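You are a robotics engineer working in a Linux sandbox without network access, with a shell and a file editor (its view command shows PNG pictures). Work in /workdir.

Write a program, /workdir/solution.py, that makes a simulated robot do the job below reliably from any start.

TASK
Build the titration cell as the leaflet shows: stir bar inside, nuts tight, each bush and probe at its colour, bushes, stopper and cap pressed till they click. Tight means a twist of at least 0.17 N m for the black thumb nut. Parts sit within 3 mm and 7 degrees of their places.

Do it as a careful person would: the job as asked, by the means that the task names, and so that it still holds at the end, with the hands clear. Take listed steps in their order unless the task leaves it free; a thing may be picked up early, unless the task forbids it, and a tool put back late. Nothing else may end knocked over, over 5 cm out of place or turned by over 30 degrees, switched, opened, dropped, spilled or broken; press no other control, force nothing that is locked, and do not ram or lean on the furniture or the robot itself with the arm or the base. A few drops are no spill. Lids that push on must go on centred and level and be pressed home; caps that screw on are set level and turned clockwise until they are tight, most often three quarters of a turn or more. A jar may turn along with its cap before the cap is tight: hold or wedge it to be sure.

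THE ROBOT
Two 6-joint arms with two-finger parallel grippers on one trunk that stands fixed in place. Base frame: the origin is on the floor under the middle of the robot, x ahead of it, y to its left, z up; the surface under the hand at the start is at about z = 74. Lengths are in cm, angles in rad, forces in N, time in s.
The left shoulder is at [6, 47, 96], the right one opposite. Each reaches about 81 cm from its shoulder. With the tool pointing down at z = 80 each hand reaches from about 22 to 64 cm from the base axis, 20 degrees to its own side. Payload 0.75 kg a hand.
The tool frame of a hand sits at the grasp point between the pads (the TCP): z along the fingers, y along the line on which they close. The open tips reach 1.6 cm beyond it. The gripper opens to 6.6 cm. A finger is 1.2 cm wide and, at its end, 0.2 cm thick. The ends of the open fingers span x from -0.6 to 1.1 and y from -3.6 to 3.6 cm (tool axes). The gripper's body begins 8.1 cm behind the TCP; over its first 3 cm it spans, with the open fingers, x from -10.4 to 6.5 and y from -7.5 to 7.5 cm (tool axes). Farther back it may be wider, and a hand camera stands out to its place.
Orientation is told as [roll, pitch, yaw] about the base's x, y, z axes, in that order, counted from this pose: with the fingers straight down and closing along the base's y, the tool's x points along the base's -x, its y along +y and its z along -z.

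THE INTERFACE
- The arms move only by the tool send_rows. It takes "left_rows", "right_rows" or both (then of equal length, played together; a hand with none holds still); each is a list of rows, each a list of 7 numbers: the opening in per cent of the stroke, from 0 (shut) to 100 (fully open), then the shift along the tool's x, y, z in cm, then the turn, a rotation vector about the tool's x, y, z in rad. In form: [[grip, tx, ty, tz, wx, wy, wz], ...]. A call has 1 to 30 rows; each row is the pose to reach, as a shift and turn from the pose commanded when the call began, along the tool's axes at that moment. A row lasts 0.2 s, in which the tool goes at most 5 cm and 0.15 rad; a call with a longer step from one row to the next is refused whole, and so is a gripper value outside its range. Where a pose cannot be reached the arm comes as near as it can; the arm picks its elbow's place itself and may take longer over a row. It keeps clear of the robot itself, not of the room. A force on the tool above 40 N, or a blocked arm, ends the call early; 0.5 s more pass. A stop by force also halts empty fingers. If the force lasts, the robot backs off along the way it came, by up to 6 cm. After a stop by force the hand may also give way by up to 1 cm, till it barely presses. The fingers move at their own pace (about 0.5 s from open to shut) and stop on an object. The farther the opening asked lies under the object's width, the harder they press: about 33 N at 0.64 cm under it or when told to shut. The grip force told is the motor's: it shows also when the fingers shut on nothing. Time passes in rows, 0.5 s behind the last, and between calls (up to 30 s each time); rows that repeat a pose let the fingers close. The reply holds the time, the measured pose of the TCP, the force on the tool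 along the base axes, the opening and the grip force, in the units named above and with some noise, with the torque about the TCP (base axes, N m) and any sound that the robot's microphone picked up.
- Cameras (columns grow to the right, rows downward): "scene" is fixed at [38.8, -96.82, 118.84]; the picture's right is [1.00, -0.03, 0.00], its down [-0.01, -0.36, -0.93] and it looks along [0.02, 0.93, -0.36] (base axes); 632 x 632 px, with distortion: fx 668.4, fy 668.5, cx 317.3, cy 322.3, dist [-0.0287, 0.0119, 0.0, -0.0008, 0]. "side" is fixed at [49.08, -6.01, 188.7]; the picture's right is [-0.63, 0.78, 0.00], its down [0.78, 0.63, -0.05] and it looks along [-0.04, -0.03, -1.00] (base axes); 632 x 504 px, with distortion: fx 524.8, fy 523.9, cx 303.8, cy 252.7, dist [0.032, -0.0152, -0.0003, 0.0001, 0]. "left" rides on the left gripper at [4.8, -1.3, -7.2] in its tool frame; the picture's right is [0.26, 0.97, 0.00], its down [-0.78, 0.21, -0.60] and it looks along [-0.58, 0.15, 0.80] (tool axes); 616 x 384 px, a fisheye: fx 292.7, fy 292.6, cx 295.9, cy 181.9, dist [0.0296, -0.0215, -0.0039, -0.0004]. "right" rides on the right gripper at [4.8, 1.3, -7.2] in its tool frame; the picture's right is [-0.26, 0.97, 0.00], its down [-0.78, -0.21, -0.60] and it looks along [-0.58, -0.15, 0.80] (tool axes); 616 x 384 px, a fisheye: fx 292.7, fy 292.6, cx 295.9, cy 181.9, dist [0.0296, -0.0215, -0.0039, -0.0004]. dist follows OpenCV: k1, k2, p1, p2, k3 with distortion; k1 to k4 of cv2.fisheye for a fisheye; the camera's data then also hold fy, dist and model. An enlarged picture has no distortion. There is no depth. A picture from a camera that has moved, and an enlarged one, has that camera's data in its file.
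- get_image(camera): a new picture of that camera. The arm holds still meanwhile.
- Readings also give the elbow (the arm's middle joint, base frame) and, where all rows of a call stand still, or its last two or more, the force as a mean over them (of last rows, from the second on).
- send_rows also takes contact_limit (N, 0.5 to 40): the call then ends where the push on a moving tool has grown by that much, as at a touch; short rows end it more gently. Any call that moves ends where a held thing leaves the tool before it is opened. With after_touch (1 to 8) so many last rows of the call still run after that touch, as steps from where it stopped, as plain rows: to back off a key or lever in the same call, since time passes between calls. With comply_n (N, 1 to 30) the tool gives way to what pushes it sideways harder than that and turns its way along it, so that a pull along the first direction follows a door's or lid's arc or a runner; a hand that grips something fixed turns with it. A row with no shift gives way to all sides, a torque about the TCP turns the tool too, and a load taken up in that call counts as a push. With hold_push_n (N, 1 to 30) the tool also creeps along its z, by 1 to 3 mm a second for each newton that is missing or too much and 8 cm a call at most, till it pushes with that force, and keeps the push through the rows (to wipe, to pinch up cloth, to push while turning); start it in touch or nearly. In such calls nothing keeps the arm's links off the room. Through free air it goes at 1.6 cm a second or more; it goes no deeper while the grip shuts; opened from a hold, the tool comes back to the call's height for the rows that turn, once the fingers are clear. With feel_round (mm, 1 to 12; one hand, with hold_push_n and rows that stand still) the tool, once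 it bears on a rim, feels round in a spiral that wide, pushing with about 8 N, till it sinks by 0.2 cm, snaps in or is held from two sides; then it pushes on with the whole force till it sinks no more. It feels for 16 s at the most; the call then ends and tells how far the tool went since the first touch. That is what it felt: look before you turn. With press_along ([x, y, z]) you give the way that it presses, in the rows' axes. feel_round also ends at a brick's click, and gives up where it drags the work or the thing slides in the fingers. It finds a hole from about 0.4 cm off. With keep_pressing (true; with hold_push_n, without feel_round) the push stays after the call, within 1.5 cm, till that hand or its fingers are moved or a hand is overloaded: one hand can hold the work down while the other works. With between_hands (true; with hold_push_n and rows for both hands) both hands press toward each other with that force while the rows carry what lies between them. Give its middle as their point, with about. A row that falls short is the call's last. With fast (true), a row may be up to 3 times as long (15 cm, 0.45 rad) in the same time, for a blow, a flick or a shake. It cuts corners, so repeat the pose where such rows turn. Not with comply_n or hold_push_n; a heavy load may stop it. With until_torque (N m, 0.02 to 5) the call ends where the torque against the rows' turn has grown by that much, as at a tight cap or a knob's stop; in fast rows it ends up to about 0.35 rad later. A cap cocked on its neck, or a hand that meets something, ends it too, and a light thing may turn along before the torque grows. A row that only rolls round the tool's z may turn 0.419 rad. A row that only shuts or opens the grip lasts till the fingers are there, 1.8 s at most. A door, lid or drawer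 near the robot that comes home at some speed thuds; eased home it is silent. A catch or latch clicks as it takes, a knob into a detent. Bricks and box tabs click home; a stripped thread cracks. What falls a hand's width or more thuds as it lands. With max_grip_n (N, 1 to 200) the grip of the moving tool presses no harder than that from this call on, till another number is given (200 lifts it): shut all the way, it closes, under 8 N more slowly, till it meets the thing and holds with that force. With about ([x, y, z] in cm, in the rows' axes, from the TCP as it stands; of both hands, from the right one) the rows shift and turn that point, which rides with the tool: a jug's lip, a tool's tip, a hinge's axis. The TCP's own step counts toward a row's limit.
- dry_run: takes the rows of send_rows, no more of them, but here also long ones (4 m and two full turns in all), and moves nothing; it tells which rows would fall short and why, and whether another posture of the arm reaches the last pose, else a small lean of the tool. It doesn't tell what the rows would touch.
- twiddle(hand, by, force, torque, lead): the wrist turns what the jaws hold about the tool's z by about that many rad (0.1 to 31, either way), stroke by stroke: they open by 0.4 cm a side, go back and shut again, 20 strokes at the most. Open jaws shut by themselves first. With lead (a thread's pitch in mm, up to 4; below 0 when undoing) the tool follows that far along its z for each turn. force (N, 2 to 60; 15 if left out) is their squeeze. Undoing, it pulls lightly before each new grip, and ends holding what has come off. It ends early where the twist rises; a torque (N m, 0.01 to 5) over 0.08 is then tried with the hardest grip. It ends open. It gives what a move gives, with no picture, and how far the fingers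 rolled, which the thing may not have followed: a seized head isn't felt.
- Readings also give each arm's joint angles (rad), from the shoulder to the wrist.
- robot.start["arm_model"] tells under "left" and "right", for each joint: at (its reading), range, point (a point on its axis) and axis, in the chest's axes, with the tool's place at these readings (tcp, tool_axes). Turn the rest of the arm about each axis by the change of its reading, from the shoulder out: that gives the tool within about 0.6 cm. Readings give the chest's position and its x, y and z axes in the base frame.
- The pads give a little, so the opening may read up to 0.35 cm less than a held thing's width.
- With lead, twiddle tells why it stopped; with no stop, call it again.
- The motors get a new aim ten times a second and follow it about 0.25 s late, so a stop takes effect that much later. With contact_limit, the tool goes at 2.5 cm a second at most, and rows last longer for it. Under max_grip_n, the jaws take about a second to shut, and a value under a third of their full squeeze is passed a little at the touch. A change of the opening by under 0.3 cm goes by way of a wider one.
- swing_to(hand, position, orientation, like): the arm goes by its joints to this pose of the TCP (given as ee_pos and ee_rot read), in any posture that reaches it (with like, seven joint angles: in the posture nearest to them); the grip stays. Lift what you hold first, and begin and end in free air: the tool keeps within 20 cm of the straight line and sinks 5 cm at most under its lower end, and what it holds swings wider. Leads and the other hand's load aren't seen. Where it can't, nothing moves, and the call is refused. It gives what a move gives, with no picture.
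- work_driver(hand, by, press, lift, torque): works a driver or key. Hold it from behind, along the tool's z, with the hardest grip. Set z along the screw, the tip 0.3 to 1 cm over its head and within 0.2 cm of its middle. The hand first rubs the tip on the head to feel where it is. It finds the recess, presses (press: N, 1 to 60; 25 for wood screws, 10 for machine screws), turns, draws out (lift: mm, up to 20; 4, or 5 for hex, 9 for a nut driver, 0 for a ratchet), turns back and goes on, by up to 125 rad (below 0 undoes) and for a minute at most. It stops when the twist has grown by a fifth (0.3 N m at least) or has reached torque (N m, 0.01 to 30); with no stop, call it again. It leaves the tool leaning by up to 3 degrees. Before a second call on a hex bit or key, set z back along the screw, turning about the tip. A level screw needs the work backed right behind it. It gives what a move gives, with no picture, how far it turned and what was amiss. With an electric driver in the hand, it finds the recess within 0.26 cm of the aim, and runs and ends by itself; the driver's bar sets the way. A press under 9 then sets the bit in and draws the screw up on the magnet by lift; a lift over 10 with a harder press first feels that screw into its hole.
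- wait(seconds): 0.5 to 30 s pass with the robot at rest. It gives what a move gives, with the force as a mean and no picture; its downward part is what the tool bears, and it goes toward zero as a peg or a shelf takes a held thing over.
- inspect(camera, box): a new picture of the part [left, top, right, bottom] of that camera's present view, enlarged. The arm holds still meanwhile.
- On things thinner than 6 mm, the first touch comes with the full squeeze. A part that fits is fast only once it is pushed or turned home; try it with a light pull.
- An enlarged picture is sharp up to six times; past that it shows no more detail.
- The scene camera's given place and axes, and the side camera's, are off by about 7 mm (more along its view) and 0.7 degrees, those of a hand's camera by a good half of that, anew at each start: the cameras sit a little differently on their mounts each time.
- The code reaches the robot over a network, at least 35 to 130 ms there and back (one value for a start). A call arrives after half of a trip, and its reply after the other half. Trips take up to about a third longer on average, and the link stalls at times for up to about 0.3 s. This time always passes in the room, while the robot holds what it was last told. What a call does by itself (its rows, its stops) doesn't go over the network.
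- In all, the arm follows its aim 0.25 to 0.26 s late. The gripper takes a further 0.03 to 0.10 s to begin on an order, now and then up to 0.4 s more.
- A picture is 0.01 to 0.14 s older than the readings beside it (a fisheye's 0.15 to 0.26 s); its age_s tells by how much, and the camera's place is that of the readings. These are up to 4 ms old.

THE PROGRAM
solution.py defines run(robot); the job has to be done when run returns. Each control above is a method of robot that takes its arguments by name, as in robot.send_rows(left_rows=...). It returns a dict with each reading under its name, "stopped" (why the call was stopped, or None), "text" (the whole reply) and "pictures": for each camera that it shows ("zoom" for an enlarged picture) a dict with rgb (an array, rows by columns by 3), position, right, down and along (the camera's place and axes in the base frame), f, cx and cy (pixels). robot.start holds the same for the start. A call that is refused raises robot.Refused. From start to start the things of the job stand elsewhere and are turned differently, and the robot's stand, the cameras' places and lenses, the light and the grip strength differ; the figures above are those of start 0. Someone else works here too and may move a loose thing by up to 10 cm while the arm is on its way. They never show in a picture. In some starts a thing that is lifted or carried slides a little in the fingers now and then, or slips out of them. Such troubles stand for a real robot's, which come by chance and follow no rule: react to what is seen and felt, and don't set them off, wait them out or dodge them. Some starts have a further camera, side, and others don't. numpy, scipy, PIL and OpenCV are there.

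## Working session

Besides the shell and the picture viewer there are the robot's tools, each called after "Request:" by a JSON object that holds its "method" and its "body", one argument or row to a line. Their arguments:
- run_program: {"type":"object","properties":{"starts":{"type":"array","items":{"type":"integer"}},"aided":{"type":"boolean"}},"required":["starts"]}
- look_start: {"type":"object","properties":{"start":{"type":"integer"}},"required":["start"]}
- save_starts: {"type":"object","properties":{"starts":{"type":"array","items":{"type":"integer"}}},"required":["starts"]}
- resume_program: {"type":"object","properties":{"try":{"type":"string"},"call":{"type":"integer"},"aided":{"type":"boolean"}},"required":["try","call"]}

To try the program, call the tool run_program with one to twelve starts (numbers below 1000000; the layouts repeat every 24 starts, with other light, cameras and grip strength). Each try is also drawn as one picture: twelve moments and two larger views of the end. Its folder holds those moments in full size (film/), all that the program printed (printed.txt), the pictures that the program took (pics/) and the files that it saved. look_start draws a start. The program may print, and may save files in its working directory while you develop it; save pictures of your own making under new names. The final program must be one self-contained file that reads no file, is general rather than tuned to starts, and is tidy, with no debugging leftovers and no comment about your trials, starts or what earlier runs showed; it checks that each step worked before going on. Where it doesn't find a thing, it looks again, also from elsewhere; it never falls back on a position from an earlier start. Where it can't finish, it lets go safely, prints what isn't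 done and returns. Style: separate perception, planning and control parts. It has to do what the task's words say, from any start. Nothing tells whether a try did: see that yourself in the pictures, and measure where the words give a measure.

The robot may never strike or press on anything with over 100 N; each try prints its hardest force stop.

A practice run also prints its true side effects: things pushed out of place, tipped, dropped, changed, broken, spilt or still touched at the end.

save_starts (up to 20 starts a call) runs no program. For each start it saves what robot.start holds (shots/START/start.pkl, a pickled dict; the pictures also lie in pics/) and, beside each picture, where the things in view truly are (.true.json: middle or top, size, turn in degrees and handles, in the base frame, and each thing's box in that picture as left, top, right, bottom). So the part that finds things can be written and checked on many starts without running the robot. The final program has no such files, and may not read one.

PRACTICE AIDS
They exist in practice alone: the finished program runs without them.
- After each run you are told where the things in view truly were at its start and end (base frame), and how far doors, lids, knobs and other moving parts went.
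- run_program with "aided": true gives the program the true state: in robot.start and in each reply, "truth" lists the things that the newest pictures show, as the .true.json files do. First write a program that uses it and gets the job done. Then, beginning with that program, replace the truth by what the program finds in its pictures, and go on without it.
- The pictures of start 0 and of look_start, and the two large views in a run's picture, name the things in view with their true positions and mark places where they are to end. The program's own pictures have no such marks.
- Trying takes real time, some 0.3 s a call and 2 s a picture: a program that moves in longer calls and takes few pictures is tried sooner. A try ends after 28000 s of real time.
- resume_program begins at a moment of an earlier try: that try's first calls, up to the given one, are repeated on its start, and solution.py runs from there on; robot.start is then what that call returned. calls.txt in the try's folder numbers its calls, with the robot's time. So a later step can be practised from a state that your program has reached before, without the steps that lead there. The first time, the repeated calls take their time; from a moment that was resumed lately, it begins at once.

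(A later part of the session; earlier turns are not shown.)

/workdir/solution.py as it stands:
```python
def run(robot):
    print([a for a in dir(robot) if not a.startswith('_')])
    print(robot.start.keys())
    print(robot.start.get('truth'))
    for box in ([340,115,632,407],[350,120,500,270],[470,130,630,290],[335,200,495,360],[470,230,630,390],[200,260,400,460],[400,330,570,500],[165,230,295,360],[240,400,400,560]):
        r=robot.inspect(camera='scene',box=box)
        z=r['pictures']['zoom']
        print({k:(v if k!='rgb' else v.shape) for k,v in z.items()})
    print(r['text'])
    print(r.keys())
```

View /workdir/v/a.png

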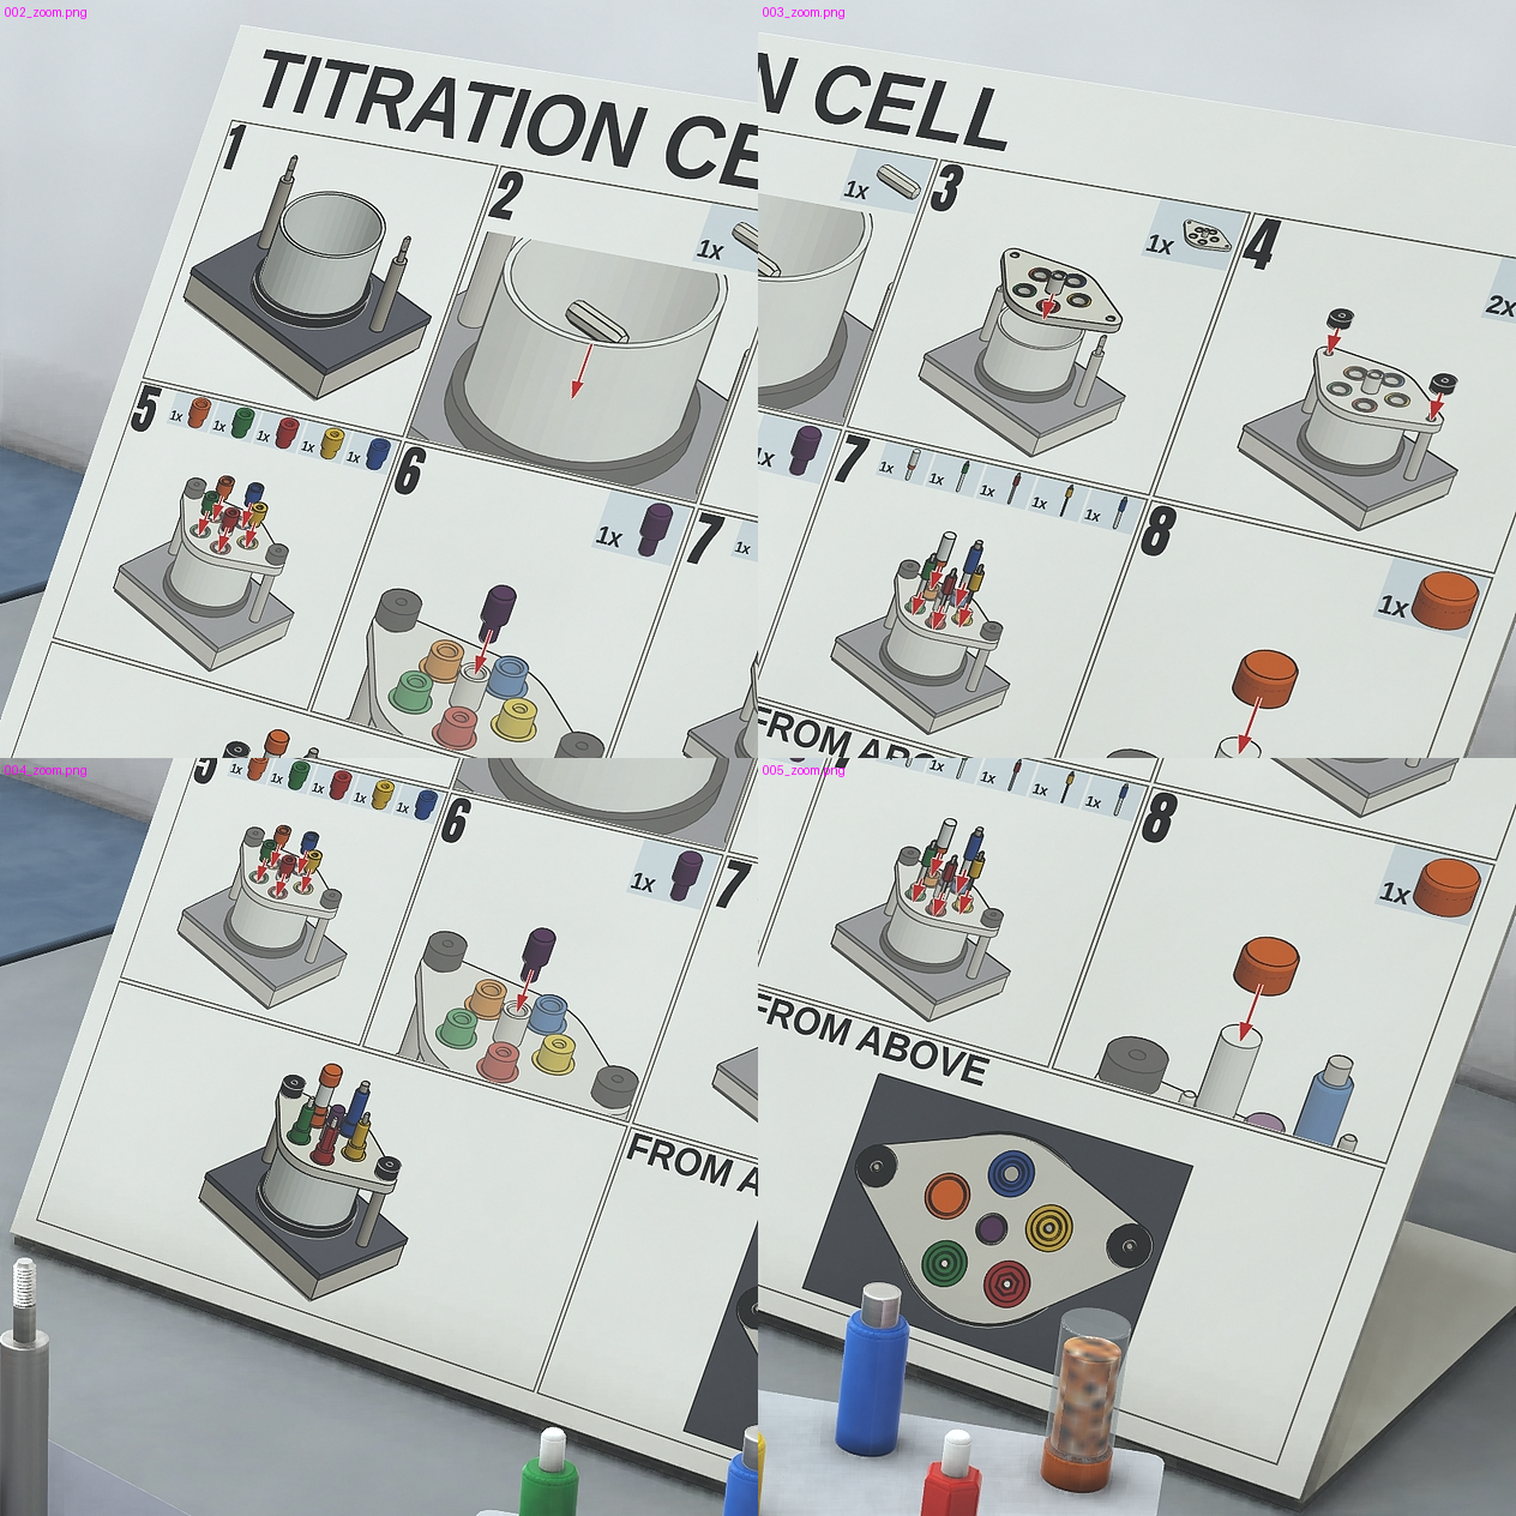

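View /workdir/v/b.png

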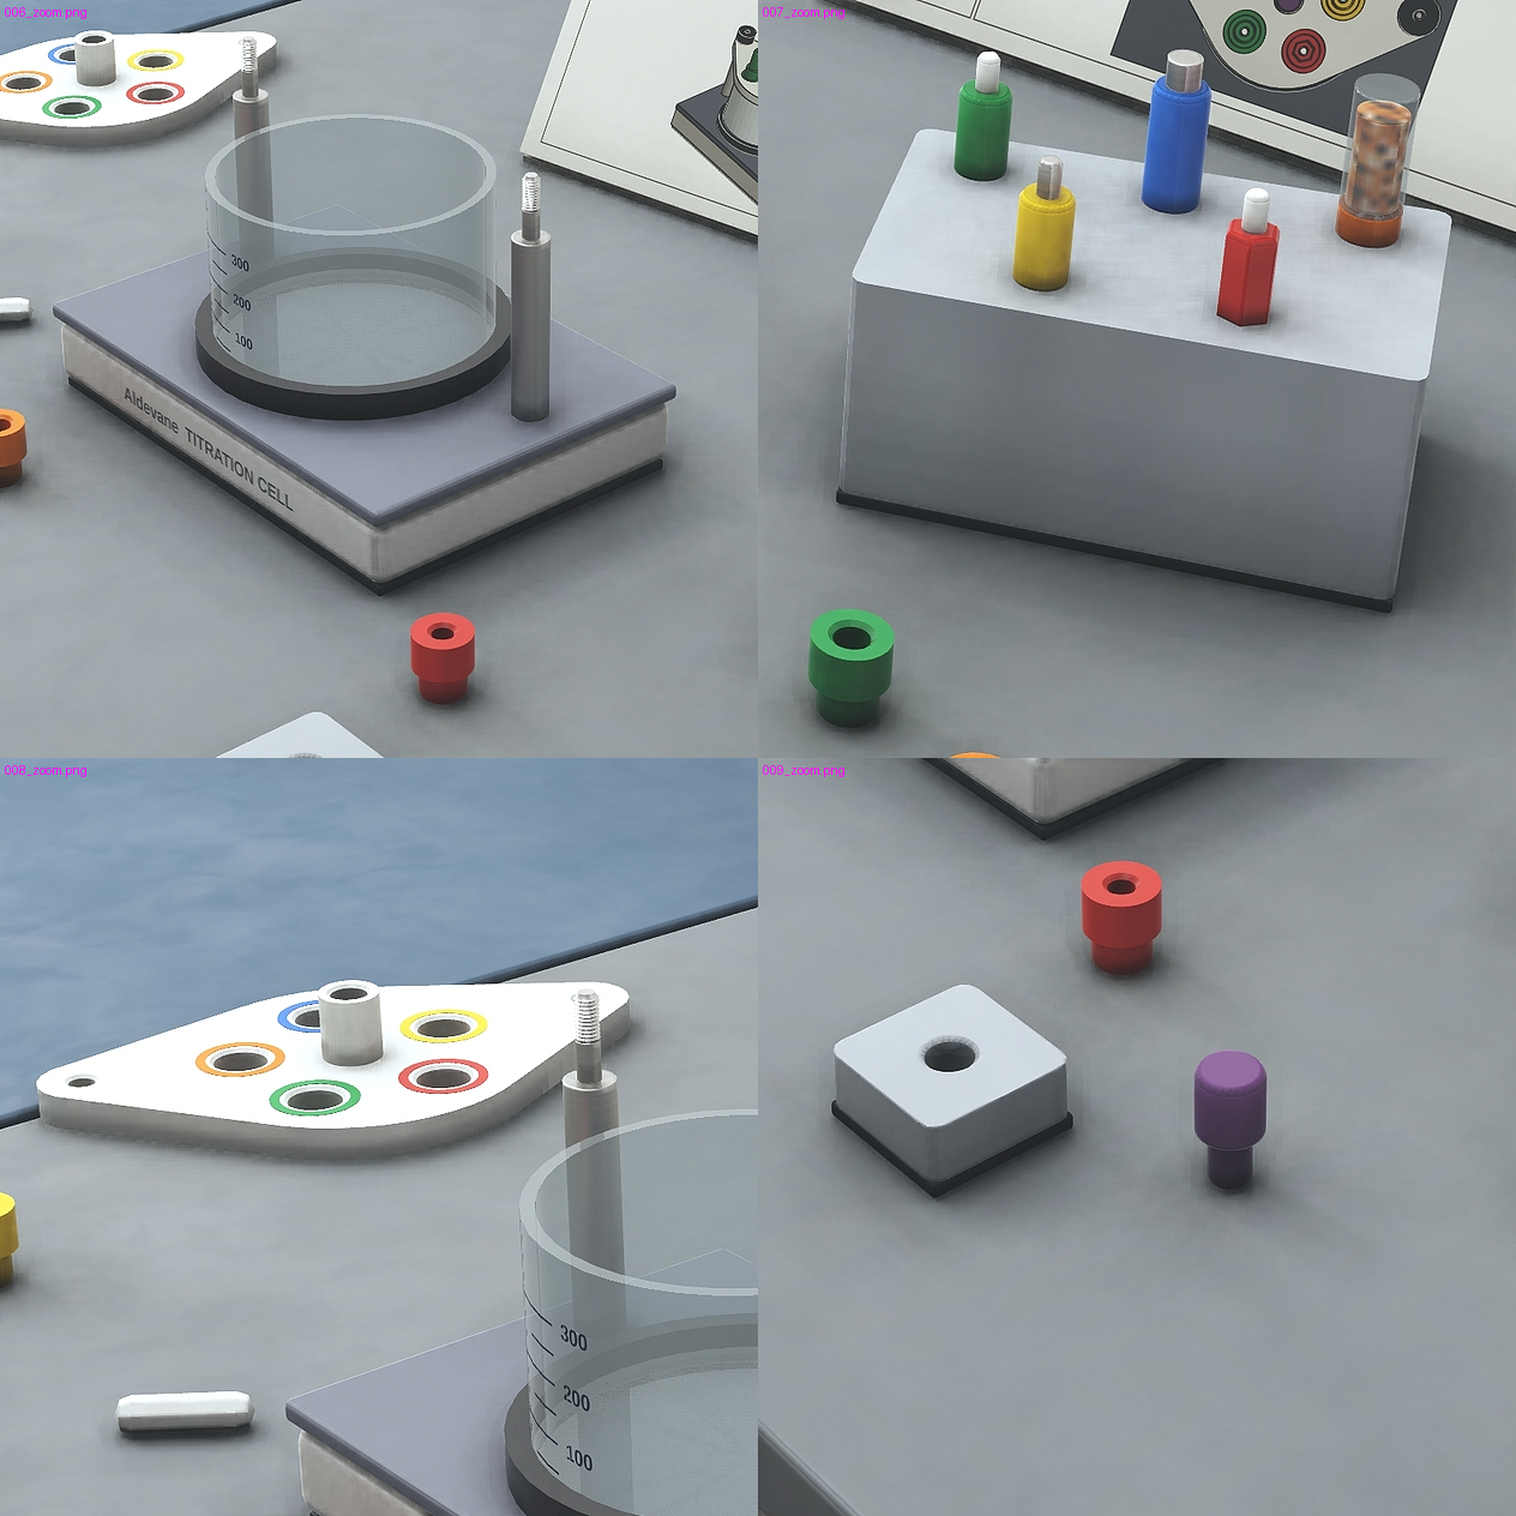

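```bash
cd /workdir; cat > tab.py <<'E'
import pickle,json,numpy as np,glob
short={'long stir bar':'bar','cell lid':'lid','blue electrode':'Pb','yellow temperature probe':'Py','red dosing tip':'Pr','green gas frit':'Pg','orange drying tube':'Po','black thumb nut':'nut','blue port bush':'Bb','yellow port bush':'By','red port bush':'Br','green port bush':'Bg','orange port bush':'Bo','orange drying tube cap':'cap','purple stopper':'stop'}
def truth(i):
    T={}
    for f in glob.glob(f'shots/{i}/pics/*.true.json'):
        for t in json.load(open(f))['things']:
            T[(t['name'],tuple(t['centre']))]=t
    return list(T.values())
if __name__=='__main__':
  for i in range(24):
    s=pickle.load(open(f'shots/{i}/start.pkl','rb'))
    am=s['arm_model']
    L=np.array(am['left']['point'][1])+s['chest position'];R=np.array(am['right']['point'][1])+s['chest position']
    T=truth(i)
    print(i,'L',L,'R',R,'n',len(T),'z',T[0]['foot_top_z'][0], s['left_ee_pos'],s['right_ee_pos'], list(s['pictures']))
    print('   ',' '.join(f"{short.get(t['name'],t['name'])}({t['centre'][0]:.0f},{t['centre'][1]:.0f}|{np.hypot(*(np.array(t['centre'])-L)[:2]):.0f},{np.hypot(*(np.array(t['centre'])-R)[:2]):.0f})" for t in sorted(T,key=lambda t:short.get(t['name'],''))))
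E
python3 tab.py
```

```text
0 L [ 6.   46.99 96.  ] R [  6.   -47.01  96.  ] n 16 z 74.0 [28.42, 4.85, 106.0] [35.5, -21.99, 106.6] ['scene', 'right', 'left', 'side']
    Bb(36,17|42,71) Bg(59,-40|102,54) Bo(33,4|50,58) Br(47,-13|73,53) By(49,16|53,76) Pb(53,-27|88,51) Pg(55,-22|85,55) Po(52,-32|91,48) Pr(48,-28|86,46) Py(49,-23|83,49) bar(27,16|38,66) cap(39,-24|78,40) lid(55,26|53,88) nut(34,28|34,80) nut(32,21|36,73) stop(37,-9|64,49)
1 L [ 6.   46.99 96.02] R [  6.   -47.01  96.02] n 16 z 74.0 [34.44, 7.44, 103.37] [27.88, -75.96, 104.91] ['scene', 'right', 'left', 'side']
    Bb(40,24|41,79) Bg(46,-32|89,43) Bo(46,12|53,72) Br(41,-16|73,47) By(48,-0|63,63) Pb(66,-22|91,65) Pg(64,-17|87,65) Po(68,-26|96,66) Pr(63,-26|92,60) Py(60,-22|88,60) bar(40,8|52,64) cap(40,-34|88,37) lid(62,27|59,93) nut(46,23|47,80) nut(40,18|45,73) stop(40,-8|64,52)
2 L [ 5.99 47.02 96.  ] R [  5.99 -46.98  96.  ] n 16 z 74.0 [28.13, 6.34, 104.84] [34.17, -23.99, 108.21] ['scene', 'right', 'left', 'side']
    Bb(46,21|48,79) Bg(49,-25|84,48) Bo(40,4|55,61) Br(41,-16|72,47) By(45,10|53,69) Pb(63,-24|91,61) Pg(66,-20|90,66) Po(60,-28|93,58) Pr(58,-24|87,57) Py(60,-20|86,61) bar(42,-8|65,53) cap(46,-29|86,44) lid(63,16|65,85) nut(34,23|37,75) nut(39,10|49,66) stop(49,-18|78,52)
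3 L [ 5.99 47.   96.  ] R [  5.99 -47.    96.  ] n 16 z 74.0 [35.01, 3.88, 100.32] [35.83, -21.31, 103.53] ['scene', 'right', 'left', 'side']
    Bb(28,20|35,70) Bg(45,-25|82,45) Bo(44,8|54,67) Br(50,-18|78,53) By(41,22|43,77) Pb(58,-30|93,55) Pg(60,-25|90,58) Po(57,-34|96,53) Pr(53,-31|91,50) Py(54,-26|87,53) bar(36,12|46,66) cap(40,-39|93,35) lid(58,22|58,87) nut(31,27|32,78) nut(43,14|49,71) stop(36,-9|63,48)
4 L [ 6.01 46.98 96.02] R [  6.01 -47.02  96.02] n 16 z 74.0 [35.11, 2.8, 100.3] [32.94, -25.73, 111.31] ['scene', 'right', 'left', 'side']
    Bb(44,26|43,83) Bg(48,-33|90,44) Bo(41,0|59,59) Br(45,-20|77,48) By(47,22|49,80) Pb(63,-30|96,60) Pg(61,-26|91,59) Po(66,-34|101,61) Pr(60,-35|98,55) Py(58,-30|93,54) bar(47,10|55,71) cap(47,-38|94,42) lid(62,26|60,92) nut(36,22|39,76) nut(35,7|49,62) stop(42,-28|83,40)
5 L [ 6.01 47.02 95.99] R [  6.01 -46.98  95.99] n 16 z 74.0 [28.05, 6.83, 107.87] [30.19, -18.39, 107.24] ['scene', 'right', 'left', 'side']
    Bb(48,26|47,84) Bg(49,-37|94,45) Bo(42,-2|61,58) Br(50,-14|75,55) By(55,18|57,82) Pb(63,-27|93,61) Pg(61,-22|88,60) Po(65,-31|98,61) Pr(60,-31|95,56) Py(58,-26|90,55) bar(48,21|50,80) cap(37,-19|73,42) lid(68,24|66,94) nut(40,23|42,78) nut(38,13|47,68) stop(46,-6|66,57)
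6 L [ 6.   47.   96.01] R [  6.   -47.    96.01] n 16 z 74.0 [35.12, 2.15, 100.28] [36.06, -34.01, 111.53] ['scene', 'right', 'left', 'side']
    Bb(46,22|47,80) Bg(44,-38|93,39) Bo(44,7|55,66) Br(37,-21|75,40) By(34,8|49,61) Pb(58,-29|92,55) Pg(56,-25|87,55) Po(61,-33|97,57) Pr(55,-34|95,51) Py(53,-29|90,50) bar(34,-17|69,41) cap(40,-29|83,38) lid(56,11|62,77) nut(26,20|34,70) nut(29,6|47,58) stop(39,-33|86,36)
7 L [ 6.01 47.   95.98] R [  6.01 -47.    95.98] n 16 z 74.0 [34.46, 7.36, 100.34] [38.72, -31.47, 103.03] ['scene', 'right', 'left', 'side']
    Bb(43,30|41,86) Bg(37,-25|78,38) Bo(33,3|52,56) Br(40,-17|73,45) By(40,17|46,72) Pb(56,-25|88,55) Pg(57,-20|84,57) Po(56,-30|92,53) Pr(51,-28|87,49) Py(52,-23|83,52) bar(34,-5|59,50) cap(36,-32|84,34) lid(59,22|58,87) nut(39,21|42,76) nut(32,14|42,66) stop(27,-14|64,39)
8 L [ 6.01 46.99 96.01] R [  6.01 -47.01  96.01] n 16 z 74.0 [28.71, -2.19, 100.3] [30.78, -40.78, 105.98] ['scene', 'right', 'left', 'side']
    Bb(47,11|54,71) Bg(40,-34|88,36) Bo(35,-10|64,47) Br(34,-18|70,40) By(30,10|44,62) Pb(53,-34|94,49) Pg(51,-30|89,48) Po(55,-39|99,50) Pr(50,-39|96,44) Py(47,-34|91,43) bar(29,-7|59,46) cap(35,-33|85,32) lid(52,24|51,85) nut(33,24|36,76) nut(31,15|41,67) stop(40,-24|79,41)
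9 L [ 5.99 47.   95.99] R [  5.99 -47.    95.99] n 16 z 74.0 [28.17, 6.33, 104.9] [38.49, -23.73, 100.52] ['scene', 'right', 'left', 'side']
    Bb(37,28|36,82) Bg(60,-38|101,55) Bo(36,3|53,59) Br(41,-4|61,55) By(37,8|50,63) Pb(64,-26|94,62) Pg(65,-21|90,64) Po(64,-31|97,60) Pr(59,-28|92,56) Py(59,-23|88,58) bar(42,4|56,63) cap(33,-24|76,35) lid(60,23|59,88) nut(43,25|43,81) nut(39,19|43,73) stop(34,-12|66,45)
10 L [ 5.98 47.02 95.99] R [  5.98 -46.98  95.99] n 16 z 74.0 [34.96, 4.42, 100.37] [33.36, -29.7, 107.46] ['scene', 'right', 'left', 'side']
    Bb(45,20|47,77) Bg(41,-35|89,37) Bo(36,3|53,58) Br(52,-23|84,52) By(39,7|52,64) Pb(59,-37|99,54) Pg(62,-33|97,58) Po(56,-41|101,50) Pr(53,-36|96,49) Py(56,-32|94,52) bar(34,-5|59,50) cap(31,-44|94,25) lid(56,13|60,78) nut(30,18|38,69) nut(29,2|51,54) stop(32,-16|68,41)
11 L [ 6.   47.01 95.97] R [  6.   -46.99  95.97] n 16 z 74.0 [28.77, 2.4, 103.85] [28.24, -21.31, 112.79] ['scene', 'right', 'left', 'side']
    Bb(36,21|39,74) Bg(38,-28|82,37) Bo(35,-3|58,52) Br(37,-14|68,45) By(40,8|51,65) Pb(54,-35|95,49) Pg(51,-31|90,48) Po(57,-39|100,51) Pr(51,-40|98,46) Py(48,-36|93,44) bar(30,-1|53,52) cap(28,-38|88,24) lid(55,15|59,79) nut(29,14|40,65) nut(31,9|46,61) stop(33,-10|63,45)
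12 L [ 6.   47.01 95.99] R [  6.   -46.99  95.99] n 16 z 74.0 [32.83, 12.99, 100.43] [30.83, -73.44, 104.93] ['scene', 'right', 'left', 'side']
    Bb(34,20|39,73) Bg(55,-18|81,57) Bo(54,15|57,78) Br(39,-6|62,53) By(47,20|49,79) Pb(66,-23|92,65) Pg(67,-18|89,67) Po(65,-28|96,62) Pr(61,-25|90,59) Py(61,-20|87,62) bar(38,19|42,74) cap(50,-17|78,53) lid(60,28|57,93) nut(35,24|37,77) nut(42,11|51,68) stop(37,3|54,59)
13 L [ 6.01 46.98 95.99] R [  6.01 -47.02  95.99] n 16 z 74.0 [33.33, 11.48, 100.43] [28.47, -20.97, 111.29] ['scene', 'right', 'left', 'side']
    Bb(39,30|37,84) Bg(37,-24|77,39) Bo(46,20|48,78) Br(36,-8|63,49) By(28,10|43,61) Pb(56,-20|84,57) Pg(58,-16|82,61) Po(54,-25|87,53) Pr(51,-21|81,52) Py(53,-16|79,56) bar(36,5|51,60) cap(41,-32|86,38) lid(57,20|57,84) nut(28,26|31,76) nut(34,17|42,70) stop(27,-12|62,41)
14 L [ 6.   47.   96.01] R [  6.   -47.    96.01] n 16 z 74.0 [28.72, -1.98, 100.3] [28.68, -35.19, 113.58] ['scene', 'right', 'left', 'side']
    Bb(42,14|48,71) Bg(36,-39|91,31) Bo(38,-9|64,50) Br(42,-16|73,47) By(36,-0|56,56) Pb(58,-31|94,55) Pg(61,-27|92,59) Po(55,-35|96,51) Pr(53,-30|90,50) Py(56,-26|88,54) bar(37,-14|69,45) cap(38,-49|101,32) lid(58,11|63,78) nut(34,11|46,64) nut(41,5|54,63) stop(33,-35|86,30)
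15 L [ 6.   47.01 95.98] R [  6.   -46.99  95.98] n 16 z 74.0 [27.37, 9.3, 106.5] [33.78, -10.01, 100.44] ['scene', 'right', 'left', 'side']
    Bb(51,22|51,82) Bg(54,-30|91,51) Bo(32,12|43,65) Br(46,-5|66,58) By(38,29|37,82) Pb(59,-9|77,65) Pg(61,-4|76,70) Po(57,-14|79,61) Pr(54,-9|74,61) Py(56,-5|72,65) bar(30,24|33,75) cap(40,-20|75,43) lid(54,37|49,97) nut(28,40|23,90) nut(30,33|28,83) stop(36,-3|58,54)
16 L [ 6. 47. 96.] R [  6. -47.  96.] n 16 z 74.0 [35.26, 0.88, 100.44] [37.15, -29.48, 105.84] ['scene', 'right', 'left', 'side']
    Bb(43,12|51,69) Bg(52,-41|99,46) Bo(57,1|68,70) Br(49,-29|87,46) By(44,20|46,77) Pb(63,-31|96,59) Pg(64,-26|93,62) Po(62,-36|99,57) Pr(57,-32|94,54) Py(59,-27|91,56) bar(38,6|52,61) cap(39,-40|94,34) lid(58,14|61,81) nut(48,15|52,75) nut(34,15|43,68) stop(35,-9|63,47)
17 L [ 6.   47.01 95.99] R [  6.   -46.99  95.99] n 16 z 74.0 [28.77, -1.15, 100.34] [31.9, -27.05, 111.58] ['scene', 'right', 'left', 'side']
    Bb(46,23|46,80) Bg(47,-38|94,42) Bo(39,10|50,66) Br(34,-14|67,44) By(28,10|43,61) Pb(57,-24|87,57) Pg(55,-19|82,56) Po(60,-28|92,57) Pr(54,-28|89,52) Py(52,-24|84,51) bar(39,-15|70,46) cap(38,-29|83,36) lid(56,23|56,86) nut(33,11|45,64) nut(32,26|34,77) stop(38,-34|87,35)
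18 L [ 6. 47. 96.] R [  6. -47.  96.] n 16 z 74.0 [28.68, -2.07, 100.32] [30.14, -38.83, 112.84] ['scene', 'right', 'left', 'side']
    Bb(40,20|43,75) Bg(30,-39|89,26) Bo(29,-2|54,50) Br(43,-23|79,44) By(44,3|58,62) Pb(50,-38|96,45) Pg(52,-33|93,48) Po(49,-43|99,43) Pr(45,-39|94,40) Py(47,-34|91,43) bar(30,-8|59,46) cap(28,-47|96,22) lid(53,20|54,81) nut(26,14|39,64) nut(29,5|48,57) stop(31,-34|85,28)
19 L [ 5.99 47.03 96.  ] R [  5.99 -46.97  96.  ] n 16 z 74.0 [28.79, -0.29, 103.4] [31.66, -35.93, 113.13] ['scene', 'right', 'left', 'side']
    Bb(41,13|49,69) Bg(46,-26|84,45) Bo(40,6|53,63) Br(32,-14|66,42) By(45,11|53,70) Pb(59,-30|93,56) Pg(59,-25|89,57) Po(59,-35|98,55) Pr(54,-32|93,50) Py(54,-28|89,52) bar(31,-9|62,45) cap(39,-27|81,38) lid(59,15|62,82) nut(35,11|46,65) nut(34,-2|57,53) stop(27,-23|73,32)
20 L [ 5.98 47.   96.02] R [  5.98 -47.    96.02] n 16 z 74.0 [28.73, 2.37, 104.97] [36.37, -27.14, 110.14] ['scene', 'right', 'left', 'side']
    Bb(34,11|46,65) Bg(45,-32|88,41) Bo(44,9|54,68) Br(40,-9|66,51) By(53,8|61,72) Pb(57,-28|91,55) Pg(56,-23|86,55) Po(59,-33|96,55) Pr(53,-32|92,50) Py(52,-27|87,50) bar(42,1|58,60) cap(35,-28|80,35) lid(61,18|62,86) nut(38,24|39,78) nut(41,16|47,73) stop(32,-20|72,38)
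21 L [ 5.99 47.01 96.  ] R [  5.99 -46.99  96.  ] n 16 z 74.0 [28.19, 6.15, 107.31] [28.9, -20.43, 111.22] ['scene', 'right', 'left', 'side']
    Bb(46,26|45,83) Bg(31,-29|80,31) Bo(43,20|46,76) Br(35,-10|63,47) By(40,28|40,82) Pb(55,-26|88,53) Pg(56,-21|84,56) Po(54,-31|91,51) Pr(49,-27|86,48) Py(50,-22|82,51) bar(37,15|45,69) cap(39,-21|75,42) lid(57,23|56,86) nut(35,28|34,80) nut(34,21|38,74) stop(35,-4|59,51)
22 L [ 5.99 46.97 96.01] R [  5.99 -47.03  96.01] n 16 z 74.0 [33.32, 11.51, 100.45] [31.19, -16.69, 111.16] ['scene', 'right', 'left', 'side']
    Bb(30,18|38,69) Bg(41,-20|76,45) Bo(33,7|48,61) Br(42,-13|71,50) By(43,25|43,81) Pb(55,-24|86,55) Pg(54,-19|81,55) Po(57,-28|91,54) Pr(51,-28|87,49) Py(50,-23|83,50) bar(35,15|44,68) cap(41,-29|84,39) lid(57,31|53,93) nut(36,24|38,77) nut(32,30|31,81) stop(32,-11|63,44)
23 L [ 6.01 46.99 95.99] R [  6.01 -47.01  95.99] n 16 z 74.0 [33.87, 9.71, 100.42] [32.54, -13.62, 104.76] ['scene', 'right', 'left', 'side']
    Bb(33,33|30,85) Bg(37,-19|72,42) Bo(26,8|44,59) Br(33,-8|61,48) By(32,11|44,64) Pb(54,-23|84,54) Pg(52,-18|79,54) Po(56,-27|89,54) Pr(50,-27|86,49) Py(48,-22|81,49) bar(28,23|33,73) cap(25,-35|84,23) lid(50,19|52,79) nut(24,29|25,78) nut(35,25|36,77) stop(32,-12|65,43)
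```

```bash
cd /workdir; cat > camu.py <<'E'
import numpy as np, cv2, json
from PIL import Image
class Cam:
    def __init__(s,p):
        s.p=np.array(p['position'],float)
        R=np.array([p['right'],p['down'],p['along']],float)
        u,_,vt=np.linalg.svd(R); s.R=u@vt
        s.f=p['f'];s.fy=p.get('fy',p['f']);s.cx=p['cx'];s.cy=p['cy']
        s.dist=np.array(p['dist'],float) if 'dist' in p else None
        s.model=p.get('model','pin')
        s.rgb=p.get('rgb')
    def proj(s,P):
        P=np.asarray(P,float);sh=P.shape[:-1]
        c=(P.reshape(-1,3)-s.p)@s.R.T
        if s.model=='fisheye':
            r=np.hypot(c[:,0],c[:,1])+1e-12;th=np.arctan2(r,c[:,2]);k=s.dist
            td=th*(1+k[0]*th**2+k[1]*th**4+k[2]*th**6+k[3]*th**8)
            x=c[:,0]/r*td;y=c[:,1]/r*td
        else:
            x=c[:,0]/c[:,2];y=c[:,1]/c[:,2]
            if s.model=='radial':
                k1,k2,p1,p2,k3=s.dist;r2=x*x+y*y;g=1+k1*r2+k2*r2**2+k3*r2**3
                x,y=x*g+2*p1*x*y+p2*(r2+2*x*x),y*g+p1*(r2+2*y*y)+2*p2*x*y
        return np.stack([s.f*x+s.cx,s.fy*y+s.cy],-1).reshape(sh+(2,))
    def ray(s,uv):
        uv=np.asarray(uv,float);sh=uv.shape[:-1];uv=uv.reshape(-1,2)
        x=(uv[:,0]-s.cx)/s.f;y=(uv[:,1]-s.cy)/s.fy
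        if s.model=='fisheye':
            td=np.hypot(x,y)+1e-12;th=td.copy();k=s.dist
            for _ in range(8):
                th-= (th*(1+k[0]*th**2+k[1]*th**4+k[2]*th**6+k[3]*th**8)-td)/(1+3*k[0]*th**2+5*k[1]*th**4+7*k[2]*th**6+9*k[3]*th**8)
            d=np.stack([x/td*np.sin(th),y/td*np.sin(th),np.cos(th)],-1)
        else:
            if s.model=='radial':
                k1,k2,p1,p2,k3=s.dist;x0,y0=x,y
                for _ in range(8):
                    r2=x*x+y*y;g=1+k1*r2+k2*r2**2+k3*r2**3
                    x,y=(x0-2*p1*x*y-p2*(r2+2*x*x))/g,(y0-p1*(r2+2*y*y)-2*p2*x*y)/g
            d=np.stack([x,y,np.ones_like(x)],-1);d/=np.linalg.norm(d,axis=1)[:,None]
        return (d@s.R).reshape(sh+(3,))
    def onz(s,uv,z):
        d=s.ray(uv);t=(z-s.p[2])/d[...,2]
        return s.p+d*t[...,None]
    def top(s,z,x0,x1,y0,y1,res):
        xs=np.arange(x1,x0,-1/res);ys=np.arange(y1,y0,-1/res)
        X,Y=np.meshgrid(xs,ys,indexing='ij')
        uv=s.proj(np.stack([X,Y,np.full_like(X,z)],-1)).astype(np.float32)
        return cv2.remap(s.rgb,uv[...,0],uv[...,1],cv2.INTER_CUBIC)
def load(f):
    p=json.load(open(f.replace('.png','.json')));p['rgb']=np.array(Image.open(f).convert('RGB'));return Cam(p)
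E
python3 - <<'E'
from camu import *
for g in range(2):
    tiles=[]
    for i in range(g*12,g*12+12):
        c=load(f'shots/{i}/pics/000_side.png')
        res=6;im=c.top(76.5,20,80,-50,45,res).copy()
        for sy in (47,-47):
            for r in (60,65,70):
                cv2.circle(im,(int((45-sy)*res),int((80-6)*res)),r*res,(255,0,0) if r==60 else (255,160,0),1)
        cv2.putText(im,str(i),(5,25),0,0.9,(255,0,255),2)
        tiles.append(im)
    M=np.vstack([np.hstack(tiles[k*3:k*3+3]) for k in range(4)])
    Image.fromarray(M).save(f'v/top{g}.png')
E
```

```text
(no output)
```

View /workdir/v/top0.png

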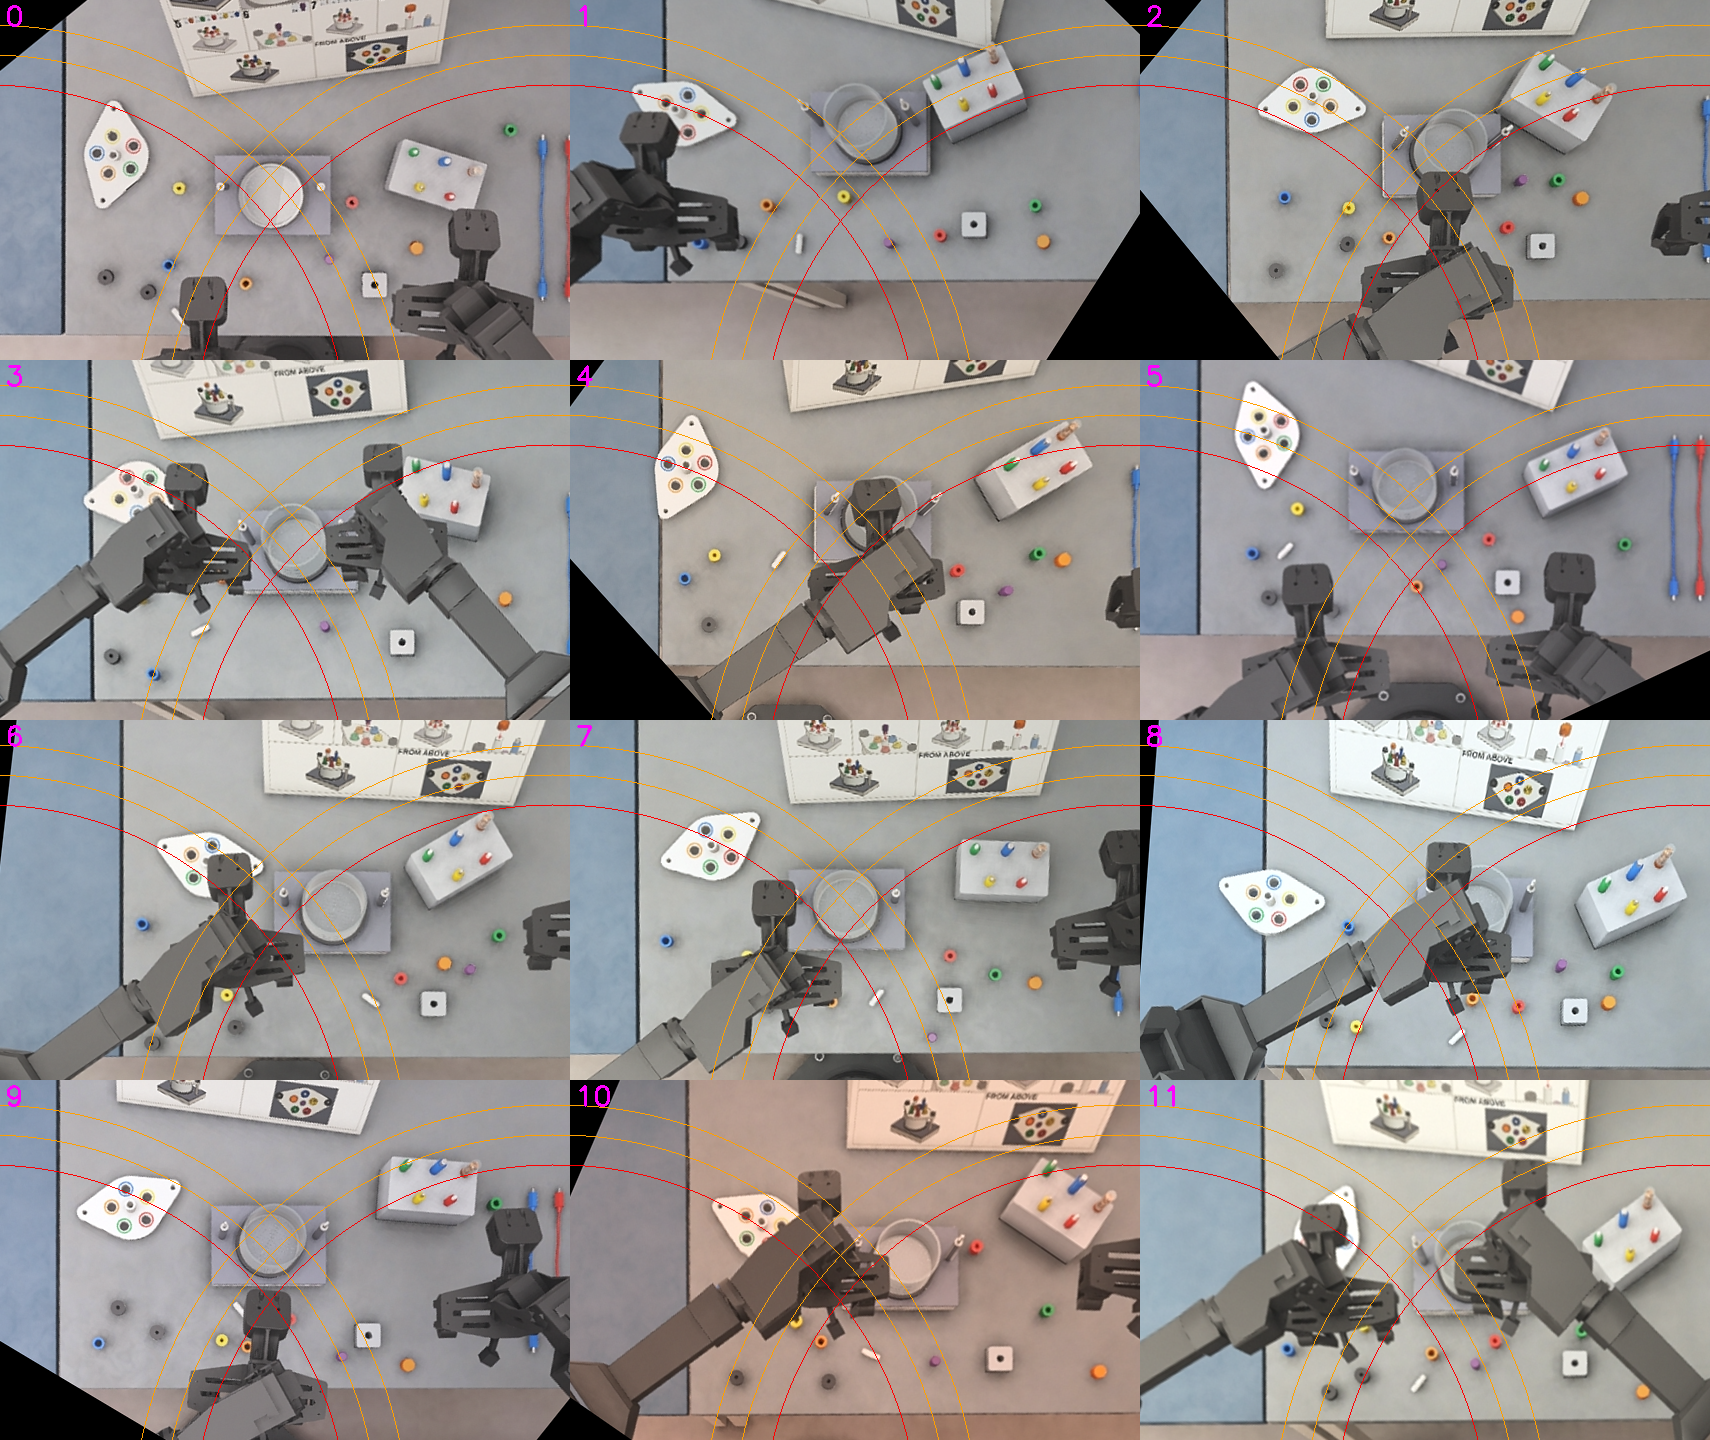

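View /workdir/v/top1.png

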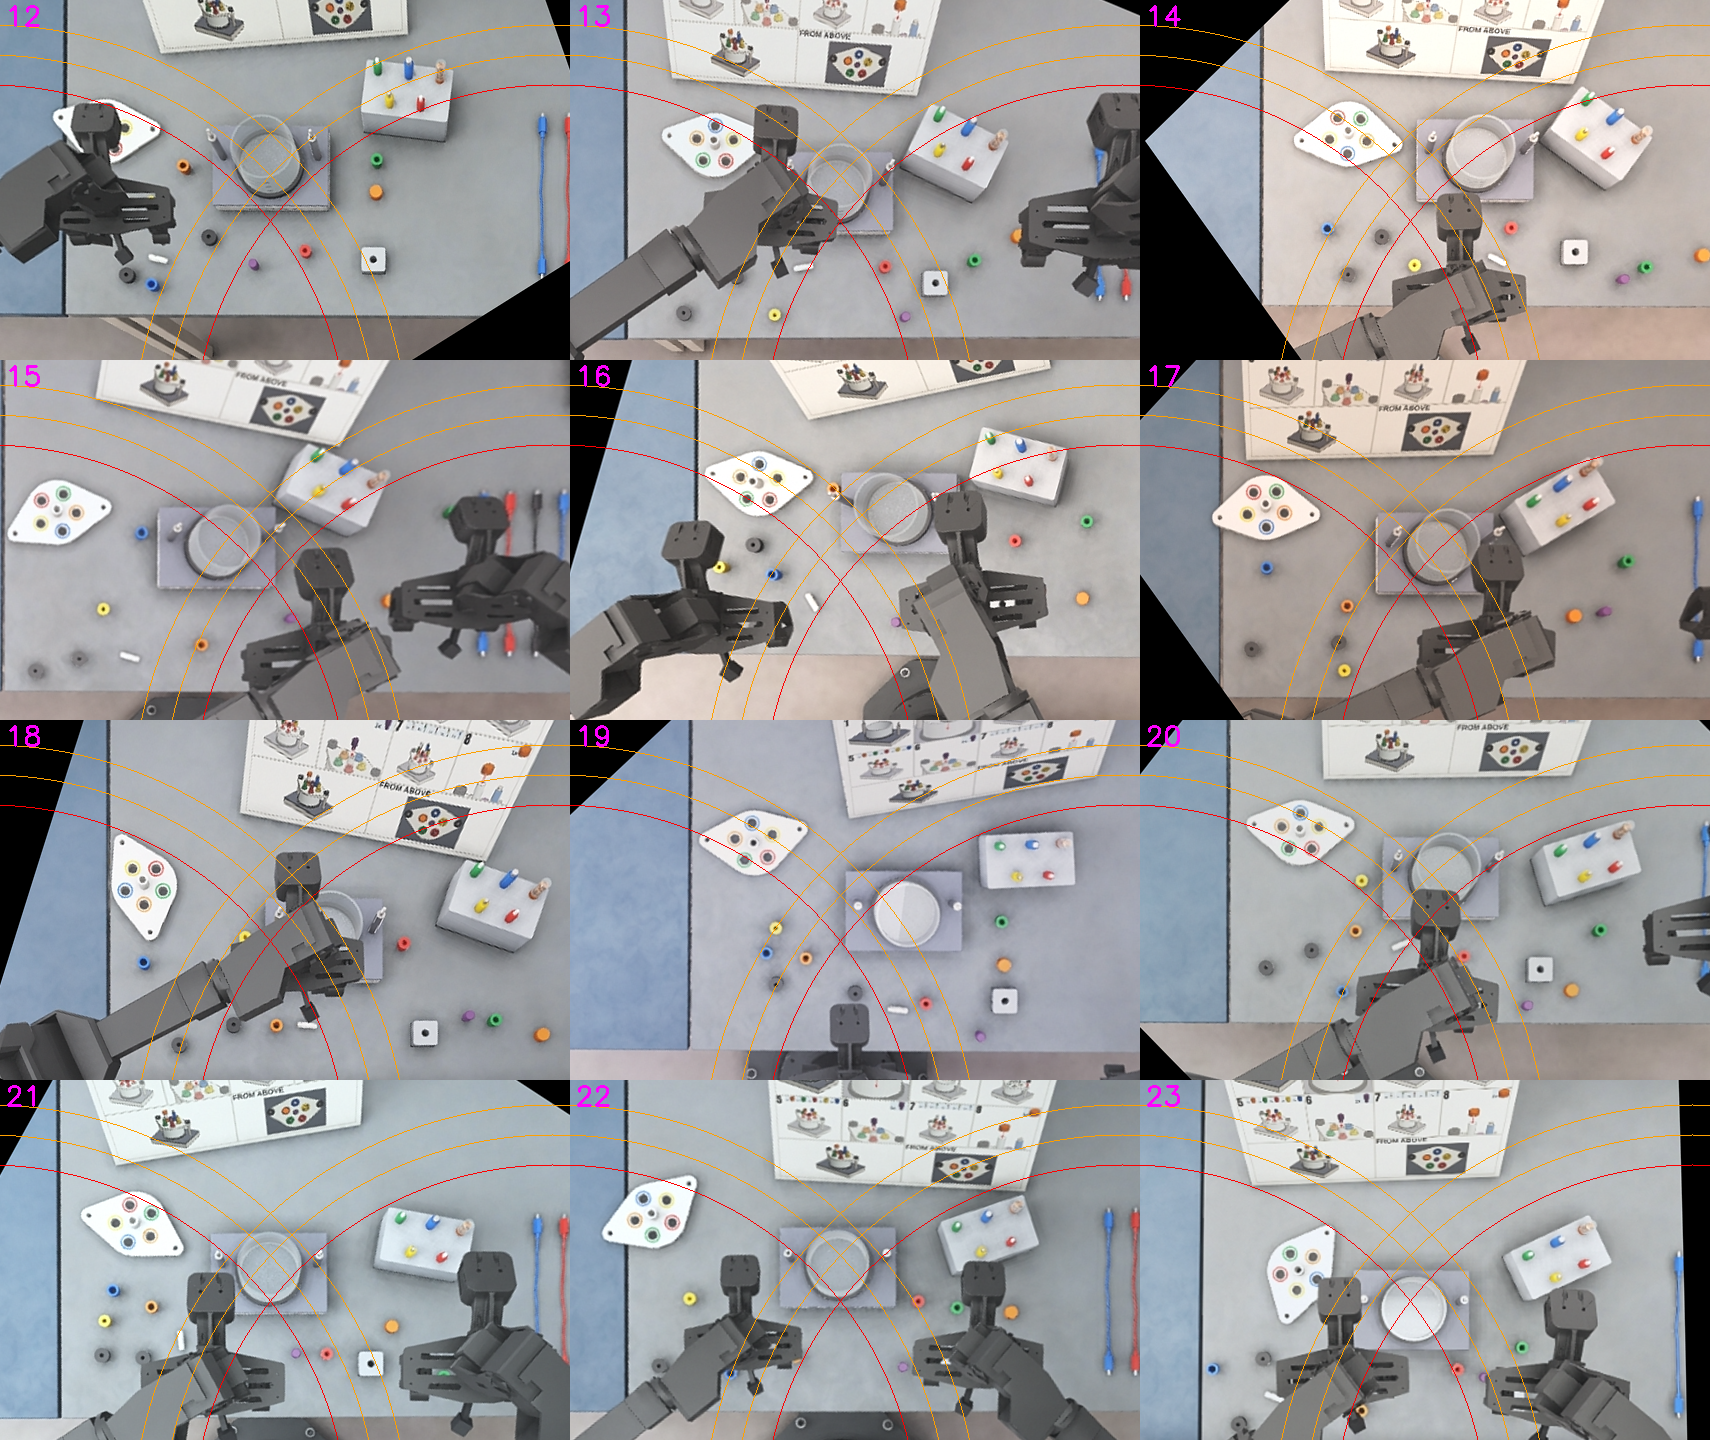

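```bash
cd /workdir; cat > xlib.py <<'E'
import numpy as np, time, pickle
from scipy.spatial.transform import Rotation as Rot
R0=np.diag([-1.,1,-1])
def rot_of(rpy): return Rot.from_euler('xyz',rpy).as_matrix()@R0
def rpy_of(R): return Rot.from_matrix(R@R0.T).as_euler('xyz')
def toolR(az,lean):
    return Rot.from_euler('z',az).as_matrix()@Rot.from_euler('y',-lean).as_matrix()@R0
class X:
    def __init__(s,robot):
        s.r=robot; s.st=dict(robot.start); s.grip={'left':100,'right':100}; s.log=[]
    def upd(s,r,tag=''):
        for k,v in r.items():
            if k!='pictures': s.st[k]=v
        s.log.append((tag,{k:v for k,v in r.items() if k!='pictures'},{c:{k:v for k,v in p.items() if k!='rgb'} for c,p in r.get('pictures',{}).items()}))
        return r
    def pose(s,h): return np.array(s.st[h+'_ee_pos']),rot_of(s.st[h+'_ee_rot'])
    def rel(s,h,d,w=(0,0,0),grip=None,step=3,hold=0,**kw):
        if grip is not None: s.grip[h]=grip
        d=np.array(d,float);w=np.array(w,float)
        n=max(1,int(np.ceil(max(np.linalg.norm(d)/step,np.linalg.norm(w)/0.12))))
        rows=[[s.grip[h],*(d*k/n),*(w*k/n)] for k in range(1,n+1)]
        rows+=[rows[-1]]*hold
        rows=[[float(x) for x in r] for r in rows]
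        return s.upd(s.r.send_rows(**{h+'_rows':rows},**kw),'rows')
    def go(s,h,p,R=None,**kw):
        p0,Ra=s.pose(h)
        if R is None: R=Ra
        return s.rel(h,Ra.T@(np.array(p)-p0),Rot.from_matrix(Ra.T@R).as_rotvec(),**kw)
    def show(s,h,tag=''):
        print(tag,'t',s.st['time'],s.st[h+'_ee_pos'],s.st[h+'_ee_rot'],'F',s.st[h+'_ft_force'],s.st[h+'_wrist_torque'],'w',s.st[h+'_gripper_width'],s.st[h+'_gripper_force'],s.st[h+'_joint angles'],s.st['stopped'])
    def save(s): pickle.dump(s.log,open('log.pkl','wb'))
def proj(p,P):
    c=np.array([p['right'],p['down'],p['along']])@(np.array(P)-p['position'])
    return np.array([p['f']*c[0]/c[2]+p['cx'],p['f']*c[1]/c[2]+p['cy']]),p['f']/c[2]
def zoom(x,cam,P,size):
    p=x.r.start['pictures'][cam];uv,k=proj(p,P);h=size*k/2
    H,W=p['rgb'].shape[:2]
    u=np.clip(uv[0],h,W-h);v=np.clip(uv[1],h*H/W,H-h*H/W)
    return x.upd(x.r.inspect(camera=cam,box=[float(u-h),float(v-h*H/W),float(u+h),float(v+h*H/W)]),'zoom')
E
cat xlib.py > solution.py; cat >> solution.py <<'E'
def run(robot):
    x=X(robot)
    t0=time.time()
    r=x.go('right',[35,-30,100],toolR(0,0));print(r['text'],list(r.get('pictures',{})),time.time()-t0);x.show('right')
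    r=x.go('left',[30,35,105],toolR(0,0));x.show('left')
    for cam in ('side','scene'):
        zoom(x,cam,[47,0,78],24);zoom(x,cam,[54.6,26.5,75],22);zoom(x,cam,[52,-27,82],20)
    print('zooms',time.time()-t0)
    r=x.upd(robot.swing_to(hand='right',position=[35,-30,90],orientation=[0,0,0]));print(r['text']);x.show('right')
    zoom(x,'scene',[35,-30,100],36)
    zoom(x,'scene',[35,-30,94],16)
    r=x.upd(robot.swing_to(hand='right',position=[35,-30,90],orientation=[0,0,1.57]));x.show('right')
    zoom(x,'scene',[35,-30,100],36)
    zoom(x,'scene',[35,-30,94],16)
    r=robot.get_image(camera='right');print(r['text'])
    x.rel('right',[0,0,0],grip=25,hold=3);x.show('right')
    zoom(x,'scene',[35,-30,94],16)
    r=robot.get_image(camera='right')
    x.rel('right',[0,0,0],grip=0,hold=3);x.show('right')
    r=robot.get_image(camera='right')
    r=robot.inspect(camera='right',box=[200,60,400,200])
    print(time.time()-t0)
    x.go('right',[40,-8,92],toolR(0.8,0.5),grip=30);x.show('right')
    x.go('right',[42,-5,90],toolR(0.8,0.5),grip=30);x.show('right')
    r=robot.get_image(camera='right')
    print(robot.dry_run(right_rows=[[30,0,0,30,0,0,0]])['text'])
    for ax in range(3):
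      for sg in (1,-1):
        for k in range(6):
            d=np.zeros(3);d[ax]=0.1*sg
            p,R=x.pose('right');x.rel('right',R.T@d);x.show('right',f'{ax} {sg}')
    x.upd(robot.wait(seconds=2));x.show('right')
    print(time.time()-t0)
    x.save()
E
```

```text
(no output)
```

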